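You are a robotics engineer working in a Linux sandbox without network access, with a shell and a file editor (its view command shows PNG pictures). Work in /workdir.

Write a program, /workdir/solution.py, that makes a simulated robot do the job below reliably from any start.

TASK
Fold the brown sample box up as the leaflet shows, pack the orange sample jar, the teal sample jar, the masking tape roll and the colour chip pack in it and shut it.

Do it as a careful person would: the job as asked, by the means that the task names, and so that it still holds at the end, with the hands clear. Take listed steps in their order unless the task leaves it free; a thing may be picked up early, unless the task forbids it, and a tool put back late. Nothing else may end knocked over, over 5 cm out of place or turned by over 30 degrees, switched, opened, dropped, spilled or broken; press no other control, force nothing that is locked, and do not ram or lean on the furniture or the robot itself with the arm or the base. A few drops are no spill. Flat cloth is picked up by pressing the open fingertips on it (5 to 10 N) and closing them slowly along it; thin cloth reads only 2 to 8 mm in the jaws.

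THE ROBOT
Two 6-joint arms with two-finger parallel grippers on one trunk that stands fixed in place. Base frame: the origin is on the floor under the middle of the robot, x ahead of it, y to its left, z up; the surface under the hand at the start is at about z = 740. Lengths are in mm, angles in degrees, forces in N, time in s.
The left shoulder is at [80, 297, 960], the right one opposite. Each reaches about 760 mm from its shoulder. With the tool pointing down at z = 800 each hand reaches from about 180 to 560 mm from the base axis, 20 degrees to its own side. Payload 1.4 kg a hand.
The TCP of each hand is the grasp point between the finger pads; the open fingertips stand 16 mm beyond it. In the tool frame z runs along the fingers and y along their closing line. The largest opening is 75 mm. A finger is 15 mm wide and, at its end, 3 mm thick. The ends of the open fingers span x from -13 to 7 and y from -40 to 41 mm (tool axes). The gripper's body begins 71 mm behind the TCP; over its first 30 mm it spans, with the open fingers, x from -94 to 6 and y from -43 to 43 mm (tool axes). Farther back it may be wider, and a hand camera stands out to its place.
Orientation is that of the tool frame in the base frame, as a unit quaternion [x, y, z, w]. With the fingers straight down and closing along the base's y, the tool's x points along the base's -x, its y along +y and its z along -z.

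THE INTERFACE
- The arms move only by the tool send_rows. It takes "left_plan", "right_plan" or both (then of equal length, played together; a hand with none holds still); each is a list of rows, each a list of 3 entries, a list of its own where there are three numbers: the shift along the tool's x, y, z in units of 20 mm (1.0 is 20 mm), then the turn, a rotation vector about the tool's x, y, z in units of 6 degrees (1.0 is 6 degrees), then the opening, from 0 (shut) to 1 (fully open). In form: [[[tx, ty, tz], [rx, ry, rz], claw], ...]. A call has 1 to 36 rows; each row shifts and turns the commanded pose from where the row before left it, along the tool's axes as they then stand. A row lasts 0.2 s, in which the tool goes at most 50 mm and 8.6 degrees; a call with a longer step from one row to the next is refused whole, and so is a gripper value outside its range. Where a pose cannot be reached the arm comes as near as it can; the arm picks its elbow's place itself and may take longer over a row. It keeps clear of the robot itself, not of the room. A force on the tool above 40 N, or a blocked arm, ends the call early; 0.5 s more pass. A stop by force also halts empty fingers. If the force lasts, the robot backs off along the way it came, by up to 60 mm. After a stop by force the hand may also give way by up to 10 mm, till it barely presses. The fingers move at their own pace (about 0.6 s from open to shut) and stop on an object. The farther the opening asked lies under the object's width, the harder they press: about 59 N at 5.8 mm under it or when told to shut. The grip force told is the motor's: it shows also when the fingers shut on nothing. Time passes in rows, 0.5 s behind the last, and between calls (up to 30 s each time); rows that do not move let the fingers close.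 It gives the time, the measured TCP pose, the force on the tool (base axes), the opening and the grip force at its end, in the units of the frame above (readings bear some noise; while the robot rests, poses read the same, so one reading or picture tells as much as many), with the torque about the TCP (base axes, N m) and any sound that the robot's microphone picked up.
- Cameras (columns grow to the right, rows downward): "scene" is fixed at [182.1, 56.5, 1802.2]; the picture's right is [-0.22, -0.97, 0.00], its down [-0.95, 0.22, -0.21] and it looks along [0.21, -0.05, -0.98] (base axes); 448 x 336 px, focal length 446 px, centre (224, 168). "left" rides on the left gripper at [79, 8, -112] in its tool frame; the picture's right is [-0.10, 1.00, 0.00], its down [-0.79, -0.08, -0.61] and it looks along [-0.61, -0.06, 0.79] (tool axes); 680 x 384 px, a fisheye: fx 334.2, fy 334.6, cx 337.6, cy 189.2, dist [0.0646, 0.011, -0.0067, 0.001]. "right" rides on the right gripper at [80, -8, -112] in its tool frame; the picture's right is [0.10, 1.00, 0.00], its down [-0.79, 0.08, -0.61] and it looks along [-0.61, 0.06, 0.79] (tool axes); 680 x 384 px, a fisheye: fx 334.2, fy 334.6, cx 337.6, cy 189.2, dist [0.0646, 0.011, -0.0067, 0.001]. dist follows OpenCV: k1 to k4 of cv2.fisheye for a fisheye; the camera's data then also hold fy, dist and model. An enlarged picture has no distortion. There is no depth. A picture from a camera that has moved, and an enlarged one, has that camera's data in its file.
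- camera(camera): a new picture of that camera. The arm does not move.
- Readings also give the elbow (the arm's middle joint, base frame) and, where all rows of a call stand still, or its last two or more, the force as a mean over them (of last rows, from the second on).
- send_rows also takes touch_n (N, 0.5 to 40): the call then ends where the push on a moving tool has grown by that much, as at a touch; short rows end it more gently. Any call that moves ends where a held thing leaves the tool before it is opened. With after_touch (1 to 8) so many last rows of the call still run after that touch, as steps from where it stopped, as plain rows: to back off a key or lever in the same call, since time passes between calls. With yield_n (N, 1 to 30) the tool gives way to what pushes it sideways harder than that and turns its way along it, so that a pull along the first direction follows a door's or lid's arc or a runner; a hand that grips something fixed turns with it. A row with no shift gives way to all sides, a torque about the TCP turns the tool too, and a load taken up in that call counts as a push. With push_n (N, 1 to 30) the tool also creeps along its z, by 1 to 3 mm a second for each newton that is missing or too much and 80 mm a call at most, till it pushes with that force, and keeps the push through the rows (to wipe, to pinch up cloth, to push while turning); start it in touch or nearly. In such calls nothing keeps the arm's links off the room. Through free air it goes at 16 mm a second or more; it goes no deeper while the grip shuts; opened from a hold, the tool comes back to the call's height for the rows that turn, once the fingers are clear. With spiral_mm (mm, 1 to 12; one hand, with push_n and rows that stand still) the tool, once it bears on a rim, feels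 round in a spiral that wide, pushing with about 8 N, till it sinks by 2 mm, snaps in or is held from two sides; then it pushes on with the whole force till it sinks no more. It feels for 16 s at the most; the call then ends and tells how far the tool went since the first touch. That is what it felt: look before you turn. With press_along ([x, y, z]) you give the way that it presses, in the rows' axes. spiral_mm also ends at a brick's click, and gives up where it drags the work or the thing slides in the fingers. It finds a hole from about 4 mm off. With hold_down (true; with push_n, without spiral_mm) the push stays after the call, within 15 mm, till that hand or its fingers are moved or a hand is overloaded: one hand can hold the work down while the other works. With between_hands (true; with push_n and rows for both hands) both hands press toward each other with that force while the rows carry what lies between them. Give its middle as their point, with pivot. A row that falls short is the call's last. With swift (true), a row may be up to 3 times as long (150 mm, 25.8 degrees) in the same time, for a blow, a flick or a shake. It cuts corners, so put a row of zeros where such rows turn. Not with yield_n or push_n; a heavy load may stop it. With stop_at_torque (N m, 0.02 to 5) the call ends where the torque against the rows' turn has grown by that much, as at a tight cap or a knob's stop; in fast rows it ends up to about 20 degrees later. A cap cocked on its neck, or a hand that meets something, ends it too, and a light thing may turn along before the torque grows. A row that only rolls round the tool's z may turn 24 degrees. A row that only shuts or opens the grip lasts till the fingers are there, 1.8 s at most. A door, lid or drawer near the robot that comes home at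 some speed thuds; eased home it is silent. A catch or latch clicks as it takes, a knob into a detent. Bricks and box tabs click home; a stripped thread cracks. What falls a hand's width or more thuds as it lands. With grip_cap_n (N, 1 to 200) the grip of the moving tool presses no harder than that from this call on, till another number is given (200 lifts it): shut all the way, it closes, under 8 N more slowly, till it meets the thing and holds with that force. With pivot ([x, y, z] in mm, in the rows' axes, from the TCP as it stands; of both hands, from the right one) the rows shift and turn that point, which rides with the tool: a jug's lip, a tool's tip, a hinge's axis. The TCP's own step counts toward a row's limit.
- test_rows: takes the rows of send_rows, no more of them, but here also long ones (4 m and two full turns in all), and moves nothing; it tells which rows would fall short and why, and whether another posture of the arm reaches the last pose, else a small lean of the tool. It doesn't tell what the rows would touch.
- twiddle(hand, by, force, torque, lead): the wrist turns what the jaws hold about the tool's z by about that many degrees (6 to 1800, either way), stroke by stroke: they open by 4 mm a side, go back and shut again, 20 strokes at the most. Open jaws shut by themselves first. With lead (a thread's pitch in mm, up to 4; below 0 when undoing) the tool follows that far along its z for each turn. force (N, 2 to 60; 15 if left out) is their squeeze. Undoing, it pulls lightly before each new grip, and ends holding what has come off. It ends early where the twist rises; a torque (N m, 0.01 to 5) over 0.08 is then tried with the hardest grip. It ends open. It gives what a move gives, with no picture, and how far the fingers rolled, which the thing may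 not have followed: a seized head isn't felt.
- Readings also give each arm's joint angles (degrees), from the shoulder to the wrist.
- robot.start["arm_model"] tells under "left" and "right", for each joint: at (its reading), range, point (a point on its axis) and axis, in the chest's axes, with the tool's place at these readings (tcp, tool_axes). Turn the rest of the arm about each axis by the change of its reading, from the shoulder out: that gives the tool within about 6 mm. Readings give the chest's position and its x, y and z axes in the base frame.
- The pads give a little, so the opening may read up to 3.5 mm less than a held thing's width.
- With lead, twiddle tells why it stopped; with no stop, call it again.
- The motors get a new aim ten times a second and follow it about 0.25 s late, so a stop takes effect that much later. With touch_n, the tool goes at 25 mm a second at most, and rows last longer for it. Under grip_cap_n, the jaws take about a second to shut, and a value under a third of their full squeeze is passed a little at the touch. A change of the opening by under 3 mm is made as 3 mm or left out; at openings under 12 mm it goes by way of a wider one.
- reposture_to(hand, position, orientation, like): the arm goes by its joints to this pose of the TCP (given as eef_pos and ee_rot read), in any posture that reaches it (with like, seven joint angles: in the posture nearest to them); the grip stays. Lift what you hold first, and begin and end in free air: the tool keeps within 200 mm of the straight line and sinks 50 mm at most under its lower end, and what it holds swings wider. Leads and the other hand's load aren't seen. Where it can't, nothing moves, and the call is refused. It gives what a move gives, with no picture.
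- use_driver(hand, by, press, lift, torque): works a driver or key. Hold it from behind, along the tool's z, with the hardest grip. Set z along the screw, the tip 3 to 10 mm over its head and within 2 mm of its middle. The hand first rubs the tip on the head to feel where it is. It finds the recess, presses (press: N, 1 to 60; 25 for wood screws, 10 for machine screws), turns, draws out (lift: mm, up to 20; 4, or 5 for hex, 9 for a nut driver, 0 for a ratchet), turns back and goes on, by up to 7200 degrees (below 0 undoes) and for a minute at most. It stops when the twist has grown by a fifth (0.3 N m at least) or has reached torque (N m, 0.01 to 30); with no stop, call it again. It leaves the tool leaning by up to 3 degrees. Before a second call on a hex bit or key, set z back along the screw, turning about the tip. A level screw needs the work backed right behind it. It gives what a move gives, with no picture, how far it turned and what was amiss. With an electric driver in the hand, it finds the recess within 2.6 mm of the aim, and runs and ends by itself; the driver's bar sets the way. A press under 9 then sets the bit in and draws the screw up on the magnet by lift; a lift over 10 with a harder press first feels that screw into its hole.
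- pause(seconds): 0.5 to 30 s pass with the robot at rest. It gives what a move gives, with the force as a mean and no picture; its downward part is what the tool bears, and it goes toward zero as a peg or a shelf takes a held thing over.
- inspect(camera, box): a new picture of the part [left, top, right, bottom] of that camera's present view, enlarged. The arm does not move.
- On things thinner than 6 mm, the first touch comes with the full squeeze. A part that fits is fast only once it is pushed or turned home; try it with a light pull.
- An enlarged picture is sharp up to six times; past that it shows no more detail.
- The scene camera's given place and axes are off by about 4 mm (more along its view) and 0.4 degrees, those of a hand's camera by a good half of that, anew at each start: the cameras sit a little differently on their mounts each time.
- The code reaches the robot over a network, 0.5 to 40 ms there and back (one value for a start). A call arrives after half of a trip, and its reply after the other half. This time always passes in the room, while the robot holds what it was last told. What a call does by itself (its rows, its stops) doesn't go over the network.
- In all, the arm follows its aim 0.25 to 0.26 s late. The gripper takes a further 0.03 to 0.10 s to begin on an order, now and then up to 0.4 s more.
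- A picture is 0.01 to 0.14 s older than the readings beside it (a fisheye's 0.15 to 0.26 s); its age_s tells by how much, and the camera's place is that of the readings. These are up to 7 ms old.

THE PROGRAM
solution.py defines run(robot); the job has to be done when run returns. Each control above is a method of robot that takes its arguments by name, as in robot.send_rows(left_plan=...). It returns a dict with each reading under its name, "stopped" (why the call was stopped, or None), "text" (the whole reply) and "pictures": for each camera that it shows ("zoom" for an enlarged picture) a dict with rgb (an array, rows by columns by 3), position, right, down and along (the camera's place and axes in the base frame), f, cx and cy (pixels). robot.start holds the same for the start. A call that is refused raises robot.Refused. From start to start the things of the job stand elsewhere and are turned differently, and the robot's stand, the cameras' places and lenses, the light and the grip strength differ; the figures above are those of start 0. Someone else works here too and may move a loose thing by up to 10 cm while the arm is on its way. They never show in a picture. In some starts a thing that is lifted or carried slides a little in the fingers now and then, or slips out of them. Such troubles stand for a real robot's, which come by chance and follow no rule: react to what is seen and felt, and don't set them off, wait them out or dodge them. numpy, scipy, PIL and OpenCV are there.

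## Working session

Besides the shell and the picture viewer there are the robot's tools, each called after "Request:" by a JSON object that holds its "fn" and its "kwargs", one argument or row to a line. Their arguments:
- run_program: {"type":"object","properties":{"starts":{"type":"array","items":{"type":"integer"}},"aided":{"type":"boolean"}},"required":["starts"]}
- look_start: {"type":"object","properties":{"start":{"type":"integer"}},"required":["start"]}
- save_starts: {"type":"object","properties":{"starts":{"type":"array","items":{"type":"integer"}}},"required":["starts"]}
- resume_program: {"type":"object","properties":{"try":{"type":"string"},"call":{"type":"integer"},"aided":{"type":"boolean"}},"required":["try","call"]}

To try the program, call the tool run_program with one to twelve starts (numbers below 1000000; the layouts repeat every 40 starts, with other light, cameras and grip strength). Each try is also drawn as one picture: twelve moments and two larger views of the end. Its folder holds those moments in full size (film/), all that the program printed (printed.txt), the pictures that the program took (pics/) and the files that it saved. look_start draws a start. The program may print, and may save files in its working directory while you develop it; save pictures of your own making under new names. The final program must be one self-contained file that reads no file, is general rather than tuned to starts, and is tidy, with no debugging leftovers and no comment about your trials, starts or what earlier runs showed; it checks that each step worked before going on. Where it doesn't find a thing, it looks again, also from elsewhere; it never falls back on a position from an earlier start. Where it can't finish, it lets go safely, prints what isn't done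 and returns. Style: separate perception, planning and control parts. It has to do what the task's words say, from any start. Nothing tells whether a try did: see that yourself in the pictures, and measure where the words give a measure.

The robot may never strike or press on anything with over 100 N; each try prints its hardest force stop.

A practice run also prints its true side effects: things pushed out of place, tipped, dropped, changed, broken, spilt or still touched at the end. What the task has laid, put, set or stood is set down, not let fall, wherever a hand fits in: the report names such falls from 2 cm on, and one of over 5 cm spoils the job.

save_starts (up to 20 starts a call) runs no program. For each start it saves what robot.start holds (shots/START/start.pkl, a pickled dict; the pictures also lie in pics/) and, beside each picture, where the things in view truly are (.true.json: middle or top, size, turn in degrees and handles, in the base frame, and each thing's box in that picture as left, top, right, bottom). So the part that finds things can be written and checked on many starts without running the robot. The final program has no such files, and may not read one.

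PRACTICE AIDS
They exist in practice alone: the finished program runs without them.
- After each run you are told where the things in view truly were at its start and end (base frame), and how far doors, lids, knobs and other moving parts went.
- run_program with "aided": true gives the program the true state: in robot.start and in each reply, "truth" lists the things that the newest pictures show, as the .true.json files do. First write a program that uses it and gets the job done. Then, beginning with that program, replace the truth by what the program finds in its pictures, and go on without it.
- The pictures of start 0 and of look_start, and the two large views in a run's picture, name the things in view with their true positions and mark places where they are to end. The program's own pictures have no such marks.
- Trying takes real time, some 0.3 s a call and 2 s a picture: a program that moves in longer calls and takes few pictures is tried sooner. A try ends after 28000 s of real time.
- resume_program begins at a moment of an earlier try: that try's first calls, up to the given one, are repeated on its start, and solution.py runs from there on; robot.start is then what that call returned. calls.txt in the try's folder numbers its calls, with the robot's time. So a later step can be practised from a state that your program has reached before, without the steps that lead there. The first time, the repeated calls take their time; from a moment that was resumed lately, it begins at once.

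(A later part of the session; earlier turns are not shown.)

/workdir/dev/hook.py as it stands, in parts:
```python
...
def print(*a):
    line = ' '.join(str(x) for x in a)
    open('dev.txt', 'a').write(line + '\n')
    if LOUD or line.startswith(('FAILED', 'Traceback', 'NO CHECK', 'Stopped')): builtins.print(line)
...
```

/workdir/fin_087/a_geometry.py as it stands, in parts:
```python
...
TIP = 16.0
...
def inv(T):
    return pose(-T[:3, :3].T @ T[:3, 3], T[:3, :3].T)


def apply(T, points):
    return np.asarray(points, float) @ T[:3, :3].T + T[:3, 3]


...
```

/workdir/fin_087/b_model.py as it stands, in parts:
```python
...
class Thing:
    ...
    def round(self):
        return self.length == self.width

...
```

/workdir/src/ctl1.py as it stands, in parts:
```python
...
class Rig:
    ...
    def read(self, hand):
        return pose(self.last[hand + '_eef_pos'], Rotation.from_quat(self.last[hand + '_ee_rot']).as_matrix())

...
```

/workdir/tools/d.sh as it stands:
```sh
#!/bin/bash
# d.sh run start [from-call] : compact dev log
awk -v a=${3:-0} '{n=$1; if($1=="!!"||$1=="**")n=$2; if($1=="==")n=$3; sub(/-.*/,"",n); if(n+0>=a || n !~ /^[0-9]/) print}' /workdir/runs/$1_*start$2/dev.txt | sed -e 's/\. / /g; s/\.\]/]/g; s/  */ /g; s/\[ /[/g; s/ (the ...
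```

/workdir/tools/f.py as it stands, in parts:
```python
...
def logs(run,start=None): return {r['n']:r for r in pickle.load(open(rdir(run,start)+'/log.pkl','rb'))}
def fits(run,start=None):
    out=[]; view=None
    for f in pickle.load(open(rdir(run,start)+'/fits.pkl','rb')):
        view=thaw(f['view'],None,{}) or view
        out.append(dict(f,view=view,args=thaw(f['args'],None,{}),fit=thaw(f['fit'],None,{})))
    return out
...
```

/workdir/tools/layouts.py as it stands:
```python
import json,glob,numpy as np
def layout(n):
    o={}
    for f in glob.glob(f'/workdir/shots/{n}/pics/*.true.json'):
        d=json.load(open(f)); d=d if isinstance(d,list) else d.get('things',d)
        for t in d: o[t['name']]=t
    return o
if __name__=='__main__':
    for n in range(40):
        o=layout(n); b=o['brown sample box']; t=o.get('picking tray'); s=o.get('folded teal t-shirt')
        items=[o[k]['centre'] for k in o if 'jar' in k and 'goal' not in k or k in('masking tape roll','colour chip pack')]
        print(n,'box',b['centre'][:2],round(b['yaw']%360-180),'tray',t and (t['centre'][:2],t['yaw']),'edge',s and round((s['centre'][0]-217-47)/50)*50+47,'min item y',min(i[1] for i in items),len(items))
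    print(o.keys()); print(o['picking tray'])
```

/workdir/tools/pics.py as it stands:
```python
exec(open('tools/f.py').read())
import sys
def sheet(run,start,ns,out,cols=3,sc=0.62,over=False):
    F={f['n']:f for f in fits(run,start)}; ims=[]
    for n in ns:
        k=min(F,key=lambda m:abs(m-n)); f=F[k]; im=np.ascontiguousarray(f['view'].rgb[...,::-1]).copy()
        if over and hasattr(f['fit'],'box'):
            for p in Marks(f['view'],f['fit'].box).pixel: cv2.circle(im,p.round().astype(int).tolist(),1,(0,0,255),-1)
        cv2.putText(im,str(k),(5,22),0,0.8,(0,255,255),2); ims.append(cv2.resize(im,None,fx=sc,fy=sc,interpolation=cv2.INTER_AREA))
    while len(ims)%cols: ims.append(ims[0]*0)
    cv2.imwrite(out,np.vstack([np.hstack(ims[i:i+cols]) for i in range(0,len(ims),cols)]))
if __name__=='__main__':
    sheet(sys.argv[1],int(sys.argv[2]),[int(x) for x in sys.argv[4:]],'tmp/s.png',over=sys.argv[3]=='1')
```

```bash
cd /workdir; cat > tmp/t4.py <<'E'
exec(open('tools/f.py').read())
for st,a,b in ((43,708,732),(41,775,814),(47,0,0)):
    L=logs('087','start%d'%st); F=[f for f in fits('087','start%d'%st) if f['kind'] in('align',)]
    for n in range(a,b):
        r=L[n]
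        if r['control']=='camera': continue
        B=[f for f in F if f['n']<=n+3][-1]['fit'].box.B; x=r['arms']['right']; l=r['arms']['left']
        t=lambda T:apply(inv(B)@T,TIP*Z).round()
        print(st,n,r['control'][:5],'R',t(x['at']),'goal',t(x['goal']),'F',(B[:3,:3].T@x['force']).round(),'w%.0f'%x['width'],'L',t(l['at']),(B[:3,:3].T@l['force']).round(),'w%.1f'%l['width'])
E
python3 tmp/t4.py | tr -s ' ' | sed 's/\. / /g; s/\.\]/]/g'; for s in 47 52 54 63; do W=135 tools/d.sh 087 $s | grep -v heldleft | awk '/next raise_lid/{p=1} p{print} /next pack/{exit}' | grep  -E 'lift_lid|push_lid|back'; done
```

```text
43 709 send_ R [ -25 -334 50] goal [ -24 -334 52] F [-3 4 1] w36 L [-59 90 23] [-1 2 8] w8.6
43 710 send_ R [ -11 -317 19] goal [ -10 -315 20] F [-1 -0 1] w36 L [-59 90 23] [-3 2 8] w8.6
43 711 send_ R [ -11 -314 18] goal [ -10 -315 20] F [ 1 -3 -1] w36 L [-59 90 23] [-3 2 8] w8.6
43 712 send_ R [ -10 -314 20] goal [ -10 -315 20] F [-1 1 -1] w36 L [-59 90 23] [-1 1 8] w8.6
43 713 send_ R [ -9 -314 21] goal [ -10 -315 20] F [-1 1 0] w2 L [-59 90 23] [-2 2 8] w8.6
43 714 send_ R [ -7 -126 225] goal [ -10 -125 226] F [-5 -4 -2] w2 L [-59 90 23] [-1 3 8] w8.6
43 715 pause R [ -8 -126 226] goal [ -10 -125 226] F [-3 -3 -0] w2 L [-59 90 23] [-2 2 8] w8.6
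43 716 send_ R [ -9 -265 144] goal [ -10 -262 147] F [-3 2 0] w2 L [-59 89 23] [-1 2 9] w8.6
43 717 send_ R [ -9 -265 144] goal [ -10 -262 147] F [-5 2 -1] w36 L [-59 89 23] [-1 1 9] w8.6
43 718 send_ R [ -17 -260 186] goal [ -24 -259 185] F [-0 1 -2] w36 L [-59 89 23] [-1 1 9] w8.6
43 719 send_ R [-141 -237 160] goal [-142 -236 159] F [ 2 -1 1] w75 L [-59 89 23] [-1 0 8] w8.6
43 720 pause R [-141 -237 160] goal [-142 -236 159] F [ 3 -3 1] w75 L [-59 89 23] [-1 1 7] w8.6
43 722 send_ R [ 2 -336 87] goal [ 3 -336 92] F [ 0 -0 1] w0 L [-58 90 20] [-1 1 7] w8.6
43 723 pause R [ 2 -336 87] goal [ 3 -336 92] F [-0 1 2] w0 L [-58 90 20] [-1 1 9] w8.6
43 725 send_ R [ -0 -335 88] goal [ 0 -337 97] F [ 4 -6 -3] w0 L [-58 90 20] [-0 1 8] w8.6
43 726 send_ R [ -3 -254 79] goal [ 0 -255 84] F [ 3 -4 -2] w0 L [-58 90 20] [-1 1 8] w8.6
43 727 send_ R [ 0 -54 185] goal [ -0 -53 183] F [ 4 -4 2] w0 L [-58 90 20] [-1 -0 8] w8.6
43 728 pause R [ 1 -54 184] goal [ -0 -53 183] F [ 3 -4 1] w0 L [-58 90 20] [-1 1 9] w8.6
43 729 send_ R [ 3 -279 186] goal [ 0 -277 189] F [-2 5 0] w0 L [-58 90 20] [-0 1 8] w8.6
43 730 send_ R [ 0 -277 186] goal [ 0 -277 189] F [-3 5 -0] w0 L [-57 89 21] [-1 -0 2] w8.6
43 731 send_ R [ 0 -277 186] goal [ 0 -277 189] F [-2 5 0] w0 L [-57 89 22] [1 0 1] w28.8
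41 775 pause R [ -25 -332 50] goal [ -23 -331 53] F [ 0 -0 2] w36 L [-43 82 27] [-4 3 7] w8.7
41 777 send_ R [ -24 -331 50] goal [ -24 -333 53] F [-1 -0 -0] w36 L [-43 82 27] [-3 3 8] w8.7
41 778 send_ R [ -10 -316 21] goal [ -10 -314 21] F [ 1 -2 2] w36 L [-43 82 27] [-4 3 7] w8.7
41 779 send_ R [ -11 -313 20] goal [ -10 -314 21] F [-1 -2 4] w2 L [-43 82 27] [-2 3 7] w8.7
41 780 send_ R [ -6 -88 218] goal [-10 -94 228] F [-1 -5 -2] w2 L [-41 79 27] [-2 1 9] w8.7
41 781 pause R [ -8 -91 222] goal [-10 -94 228] F [-3 -4 -3] w2 L [-41 79 27] [-2 1 7] w8.7
41 782 send_ R [ -9 -249 164] goal [ -10 -247 163] F [-0 -0 2] w2 L [-41 78 27] [-2 0 8] w8.7
41 783 send_ R [ -11 -247 161] goal [ -10 -247 163] F [-1 1 2] w36 L [-41 78 27] [-1 1 7] w8.7
41 784 send_ R [ -19 -241 205] goal [ -24 -240 200] F [-1 -0 -2] w36 L [-41 78 27] [-1 1 8] w8.7
41 785 send_ R [-127 -252 220] goal [-127 -252 218] F [ 4 -2 2] w75 L [-41 78 27] [-0 1 7] w8.7
41 786 pause R [-127 -252 220] goal [-127 -252 218] F [ 3 -1 1] w75 L [-41 78 27] [-1 1 8] w8.7
41 788 send_ R [ -38 -110 218] goal [ -36 -110 220] F [-6 1 -2] w75 L [-41 78 27] [0 0 7] w8.7
41 789 pause R [ -37 -110 218] goal [ -36 -110 220] F [-5 0 -3] w75 L [-41 78 27] [-1 0 8] w8.7
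41 791 send_ R [ -26 -255 181] goal [ -25 -255 179] F [ 5 -2 1] w36 L [-48 83 25] [-1 -0 7] w8.7
41 792 pause R [ -26 -255 181] goal [ -25 -255 179] F [ 5 -1 2] w36 L [-48 83 25] [-0 0 8] w8.7
41 794 send_ R [ -26 -256 185] goal [ -24 -256 184] F [ 1 -1 -2] w36 L [-48 83 25] [-0 1 7] w8.7
41 795 send_ R [ -11 -260 147] goal [ -10 -259 146] F [-0 -1 3] w36 L [-48 83 25] [-1 -0 7] w8.7
41 796 send_ R [ -11 -259 146] goal [ -10 -259 146] F [-0 -1 3] w2 L [-48 83 25] [-0 -0 8] w8.7
41 797 send_ R [ -9 -89 220] goal [-10 -94 226] F [-4 -4 -3] w2 L [-47 82 25] [-1 2 6] w8.7
41 798 pause R [-10 -90 222] goal [-10 -94 226] F [-3 -4 -3] w2 L [-47 82 25] [-1 1 7] w8.7
41 799 send_ R [ -15 -232 178] goal [ -10 -231 175] F [0 1 2] w2 L [-47 81 25] [-1 0 6] w8.7
41 800 send_ R [ -12 -230 177] goal [ -10 -231 175] F [0 1 1] w36 L [-47 81 25] [ 1 -0 7] w8.7
41 801 send_ R [ -23 -221 217] goal [ -24 -221 211] F [ 0 -2 -2] w36 L [-47 81 25] [-1 0 7] w8.7
41 802 send_ R [ -5 -165 154] goal [ -4 -165 155] F [1 0 2] w75 L [-47 81 25] [-1 0 7] w8.7
41 803 pause R [ -4 -164 154] goal [ -4 -165 155] F [ 0 -0 1] w75 L [-47 81 25] [0 0 7] w8.7
41 805 send_ R [ -9 -300 164] goal [ -7 -298 165] F [-0 -1 2] w0 L [-45 81 22] [-0 -0 7] w8.7
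41 806 pause R [ -9 -301 163] goal [ -7 -298 165] F [-0 -0 2] w0 L [-45 81 22] [-1 0 7] w8.7
41 808 send_ R [ -1 -298 166] goal [ -0 -297 167] F [-3 6 -1] w0 L [-45 81 22] [-1 0 7] w8.7
41 809 send_ R [ 2 -229 139] goal [ -0 -222 130] F [ 1 -7 2] w0 L [-45 84 22] [-1 1 8] w8.7
41 810 send_ R [ -2 -45 190] goal [ -0 -53 183] F [ 3 -2 3] w0 L [-45 85 22] [-0 -1 8] w8.7
41 811 pause R [ -2 -46 189] goal [ -0 -53 183] F [ 3 -2 1] w0 L [-45 85 22] [-1 0 7] w8.7
41 812 send_ R [ -1 -276 190] goal [ -0 -277 189] F [-2 4 0] w0 L [-45 85 22] [-1 1 8] w8.7
41 813 send_ R [ -1 -276 189] goal [ -0 -277 189] F [-2 5 0] w0 L [-44 84 24] [ 0 -0 1] w8.7
614 see 0.97 [449 -189 -5] err [-11 -2 -1] lid -1/0 flap 58/58 back 1/-0
614-626 lift_lid room 13 cost 2 al 0.96/192 [-0.6 0.1 -4.2 -0 ] 
629 see 0.98 [450 -193 -5] err [-11 -6 -1] back 34/-0 lid -1/-0 flap 57/58
629-637 push_lid room 11 cost 2 al 0.96/75 [-1.2 4.4 1.3 0.1] 
644 see 0.95 [452 -190 -5] err [-9 -3 -1] back 38/40 lid 3/2 flap 55/56
661 see 0.91 [455 -191 -5] err [-6 -4 -1] lid 2/2 flap 53/56 back 40/39
661-670 push_lid room 12 cost 2 al 0.98/175 [-5.1 -0.8 -1.8 -0.3] 
677 see 0.97 [452 -189 -5] err [-9 -2 -1] back 40/40 lid 4/3 flap 53/54
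692 see 0.92 [455 -191 -5] err [-7 -4 -1] lid 3/3 flap 53/54 back 41/40
692-700 push_lid room 13 cost 2 al 0.96/70 [-1.5 5 -0.2 0.2] 
707 see 0.91 [451 -191 -5] err [-11 -4 -1] back 40/40 lid 5/4 flap 53/51?
707 RAISED the back wall would not stay up
711 see 0.88 [454 -188 -5] err [-8 -1 -1] front 89/90 inner 181/179? back 40/40 lid 3/4 flap 48/51 far 90/90 fw 90/89 ffe 90/90? fbe 86
726 see 0.93 [452 -191 -5] err [-10 -3 -1] lid 4/4 flap 51/51 back 41/40
726-734 push_lid room 13 cost 2 al 0.96/66 [0 2 -0.4 0.3] 
741 see 0.95 [454 -189 -5] err [-9 -2 -1] back 40/40 lid 4/4 flap 52/49
758 see 0.91 [456 -188 -5] err [-7 -4 -0] lid 4/4 flap 46/49 back 40/40
758-766 push_lid room 15 cost 2 al 0.94/68 [-1.9 5.4 -0.7 -0 ] 
773 see 0.96 [455 -188 -5] err [-8 -4 -1] back 41/42 lid 5/5 flap 50/48
713 see 0.95 [526 -170 -5] err [-5 1 0] lid -1/-0 flap 60/60 back 0/-1
713-726 lift_lid room 13 cost 5 al 0.89/245 [0.3 -2.4 -1 -0.3] 
729 see 0.70 [526 -169 -4] err [-5 3 1] back 28/-1 lid 1/-0 flap 55/59
729-743 lift_lid room 14 cost 5 al 0.96/218 [-0.4 -3.2 -0.8 -0.7] 
746 see 0.77 [528 -172 -5] err [-3 1 0] back 30/-1 lid -0/-0 flap 53/55
746-754 push_lid room 15 cost 2 al 0.93/82 [-0.4 0.5 2.2 -0.5] 
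761 see 0.95 [528 -175 -5] err [-3 -2 -0] back 40/41 lid 6/5 flap 54/55
655 see 0.97 [482 -135 -0] err [-0 5 -0] lid -0/-0 flap 59/59 back -0/-0
655-667 lift_lid room 16 cost 5 al 0.93/194 [-0.3 -3.3 -3.9 -0.1] 
670 see 0.95 [484 -140 -1] err [1 0 -1] back 29/-0 lid -1/-0 flap 60/59
670-678 push_lid room 16 cost 2 al 0.95/78 [-0.3 2.6 0.9 -0.1] 
685 see 0.98 [485 -138 -0] err [1 2 -0] back 39/40 lid 3/3 flap 57/57
701 see 0.94 [485 -139 -0] err [1 2 -0] lid 2/3 flap 57/57 back 40/39
701-709 push_lid room 17 cost 2 al 0.94/68 [-0.5 3.8 -1.5 0.3] 
716 see 0.96 [486 -140 -0] err [2 0 -0] back 40/41 lid 4/4 flap 53/54
731 see 0.92 [486 -139 0] err [1 2 0] lid 4/4 flap 55/54 back 41/40
731-739 push_lid room 17 cost 2 al 0.97/66 [-0.4 3.8 -2 0.4] 
746 see 0.96 [487 -140 -0] err [2 1 -0] back 40/41 lid 4/4 flap 51/52
746 RAISED the back wall would not stay up
750 see 0.93 [488 -138 -0] err [3 3 -0] front 89/90 inner 181/179? back 42/41 lid 1/4 flap 50/52 far 88/90 fw 89/89 ffe 90/90? fbe 86/8
766 see 0.92 [485 -135 0] err [0 5 0] lid 3/4 flap 52/52 back 41/40
766-774 push_lid room 17 cost 2 al 0.97/67 [1 -1.7 -2.3 -0.1] 
781 see 0.96 [487 -138 0] err [1 2 0] back 40/41 lid 4/4 flap 50/50
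797 see 0.92 [486 -135 0] err [-0 4 0] lid 2/4 flap 50/50 back 42/41
797-805 push_lid room 17 cost 2 al 0.97/65 [1 -1.5 -2.5 -0 ] 
812 see 0.97 [488 -137 0] err [2 2 0] back 41/41 lid 5/5 flap 48/49
628 see 0.97 [422 -215 -9] err [-22 -2 1] lid -1/-0 flap 60/60 back 1/-0
628-640 lift_lid room 14 cost 2 al 0.88/250 [-0.6 -2.3 -3.9 -0.4] 
643 see 0.90 [424 -222 -10] err [-21 -7 0] back 34/-0 lid -1/-0 flap 60/60
643-651 push_lid room 12 cost 2 al 0.93/79 [-1.9 3.7 2.6 -0.2] 
658 see 0.94 [425 -217 -10] err [-20 -2 0] back 39/39 lid 2/2 flap 58/60
673 see 0.90 [429 -219 -9] err [-16 -3 1] lid 2/2 flap 57/60 back 39/39
673-681 push_lid room 13 cost 2 al 0.91/73 [-2 4.1 -0.5 -0.1] 
688 see 0.93 [425 -218 -10] err [-20 -2 0] back 41/41 lid 6/6 flap 60/60
```

```bash
cd /workdir; python3 tools/pics.py 087 start78 1 726 765 2>&1 | tail -3; sed -n 96,180p fin/c_vision.py
```

```text
    sheet(sys.argv[1],int(sys.argv[2]),[int(x) for x in sys.argv[4:]],'tmp/s.png',over=sys.argv[3]=='1')
                      ~~~^^^^^^^^^^^^^
ValueError: invalid literal for int() with base 10: 'start78'
def outline_samples(spacing=5.0):
    """Points along all panels' outlines: panel, place, direction, outward normal, and whether flutes show."""
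    rows = []
    for index, (_, _, _, outline) in enumerate(PANELS.values()):
        corners = np.c_[outline, np.zeros(len(outline))]
        for a, b in zip(corners, np.roll(corners, -1, 0)):
            count, along = int(np.linalg.norm(b - a) / spacing), unit(b - a)
            outward = np.cross(along, Z)
            for s in (np.arange(count) + 0.5) / max(count, 1):
                point = a + s * (b - a)
                joined = any(cv2.pointPolygonTest(np.float32(other[3]), (point + 0.7 * outward)[:2].tolist(), False) > 0
                             for other in PANELS.values())
                rows.append((index, point, along, outward, abs(along[1]) > 0.6 and not joined))
    return [np.array(column) for column in zip(*rows)]


SAMPLES = outline_samples()
CARRIES = np.array([[hinge in lineage(name) for hinge in HINGES] for name in PANELS])


def first_hit(poses, eye, points):
    """Where each ray from the eye meets the card, as a share of the way to its point (inf: nowhere), and its normal there."""
    shares = []
    for name, (normals, offsets) in PLANES.items():
        P = poses[name]
        turned = normals @ P[:3, :3].T
        rate = turned @ (points - eye).T
        share = (offsets - turned @ (eye - P[:3, 3]))[:, None] / np.where(abs(rate) < 1e-9, 1e-9, rate)
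        enter, leave = np.where(rate < 0, share, 0).max(0), np.where(rate >= 0, share, np.inf).min(0)
        shares.append(np.where(enter < leave, enter, np.inf))
    return np.min(shares, 0), np.array([poses[name][:3, 2] for name in PLANES])[np.argmin(shares, 0)]


OUTLINE, SHADE, FLUTES = range(3)


class Marks:
    """What a picture should show of a box: its outline, edges before card of another shade, and dark flutes."""

    def __init__(self, view, box, every=1):
        poses = box.poses()
        panel, point, along, outward, fluted = (column[::every] for column in SAMPLES)
        P = np.array(list(poses.values()))[panel]
        turn = lambda vectors: np.einsum('nij,nj->ni', P[:, :3, :3], vectors)
        point, along, outward, up = turn(point) + P[:, :3, 3], turn(along), turn(outward), P[:, :3, 2]
        sight, distance = unit(view.eye - point), np.linalg.norm(view.eye - point, axis=1)
        facing, above = (sight * outward).sum(1), (sight * up).sum(1)
        face = np.where(facing > 0, -np.sign(above), np.sign(above))[:, None] * up
        rim, away = point + CARD / 2 * face, outward + face
        seen = np.flatnonzero(sample(view.free, view.project(point)) > 0.9)
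        probes = np.r_[(rim + 0.4 * away)[seen], (rim + 3 * away)[seen], (point + 0.4 * outward)[seen]]
        share, behind = first_hit(poses, view.eye, probes)
        beside, beyond, edge = (share.reshape(3, -1) - 1) * distance[seen]
        unlike = abs((behind[len(seen):2 * len(seen)] * up[seen]).sum(1)) < 0.8
        flutes = (fluted & (facing * CARD * view.f[0] / distance > 3))[seen] & (edge > 0)
        kinds = [np.isinf(beside) & np.isinf(beyond),
                 np.isfinite(beside + beyond) & (beside > 6) & (beyond > 6) & unlike & ~flutes, flutes]
        self.kind, index = np.nonzero(kinds)
        index = seen[index]
        self.panel, self.point = panel[index], np.where(self.kind[:, None] == FLUTES, point[index], rim[index])
        self.pixel = view.project(self.point)
        across = unit(view.project(self.point + along[index]) - self.pixel) @ [[0, 1], [-1, 0]]
        outside = view.project(self.point + 0.4 * away[index]) - self.pixel
        self.normal = across * np.sign((across * outside).sum(1))[:, None]
        self.view, self.poses = view, poses

    def jacobian(self):
        """Pixels that each mark moves across itself for each mm and degree of the box's numbers."""
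        pull = np.stack([((self.view.project(self.point + 0.1 * axis) - self.pixel) * self.normal).sum(1) * 10
                         for axis in (X, Y, Z)], 1)
        moment, B = np.cross(self.point, pull), self.poses['base']
        swing = lambda point, axis: (moment @ axis - pull @ np.cross(axis, point)) * np.pi / 180
        columns = list((pull @ B[:3, :3]).T) + [swing(B[:3, 3], axis) for axis in B[:3, :3].T]
        for name, carried in zip(HINGES, CARRIES[self.panel].T):
            _, point, axis, _ = PANELS[name]
            columns.append(carried * swing(apply(self.poses[name], [*point, 0]), self.poses[name][:3, :3] @ axis))
        return np.array(columns).T


ADRIFT, LEVEL, MEASURED = [20, 20, 20, 8, 8, 8], [20, 20, 1.2, 0.3, 0.3, 8], [2.5, 2.5, 1.5, 0.3, 0.3, 0.7]


def foreknowledge(loose, spread=LEVEL):
    """What is known of the box's pose and creases before a picture, as an information matrix."""
    return np.diag(np.array(spread + [12 if name in loose else 1 for name in HINGES], float) ** -2)
```

View /workdir/tmp/s.png

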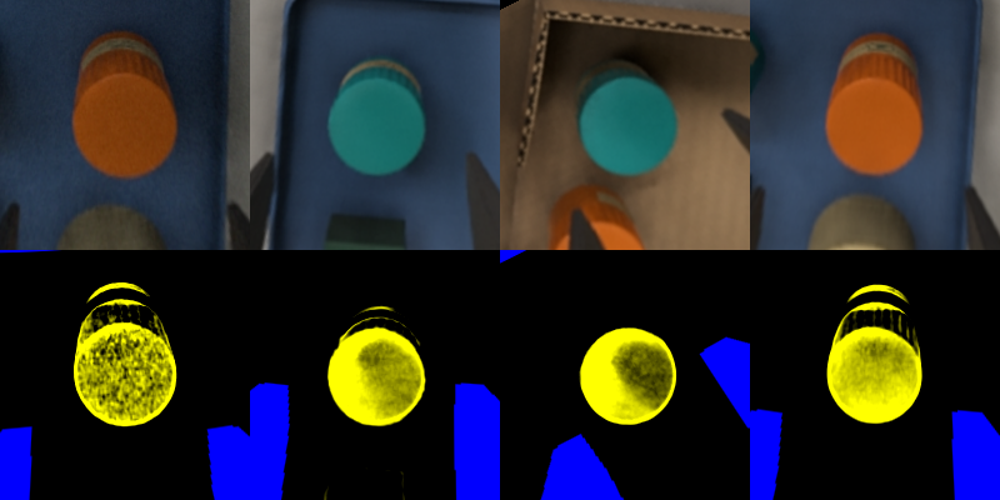

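```bash
cd /workdir && wc -l fin/*.py && ls runs | tail -12
```

```text
   195 fin/a_geometry.py
   165 fin/b_model.py
   479 fin/c_vision.py
   219 fin/d_control.py
   579 fin/e_planning.py
   461 fin/f_job.py
  2098 total
085_start26
085_start33
085_start5
086_start26
087_start41
087_start43
087_start47
087_start52
087_start54
087_start60
087_start63
087_start78
```

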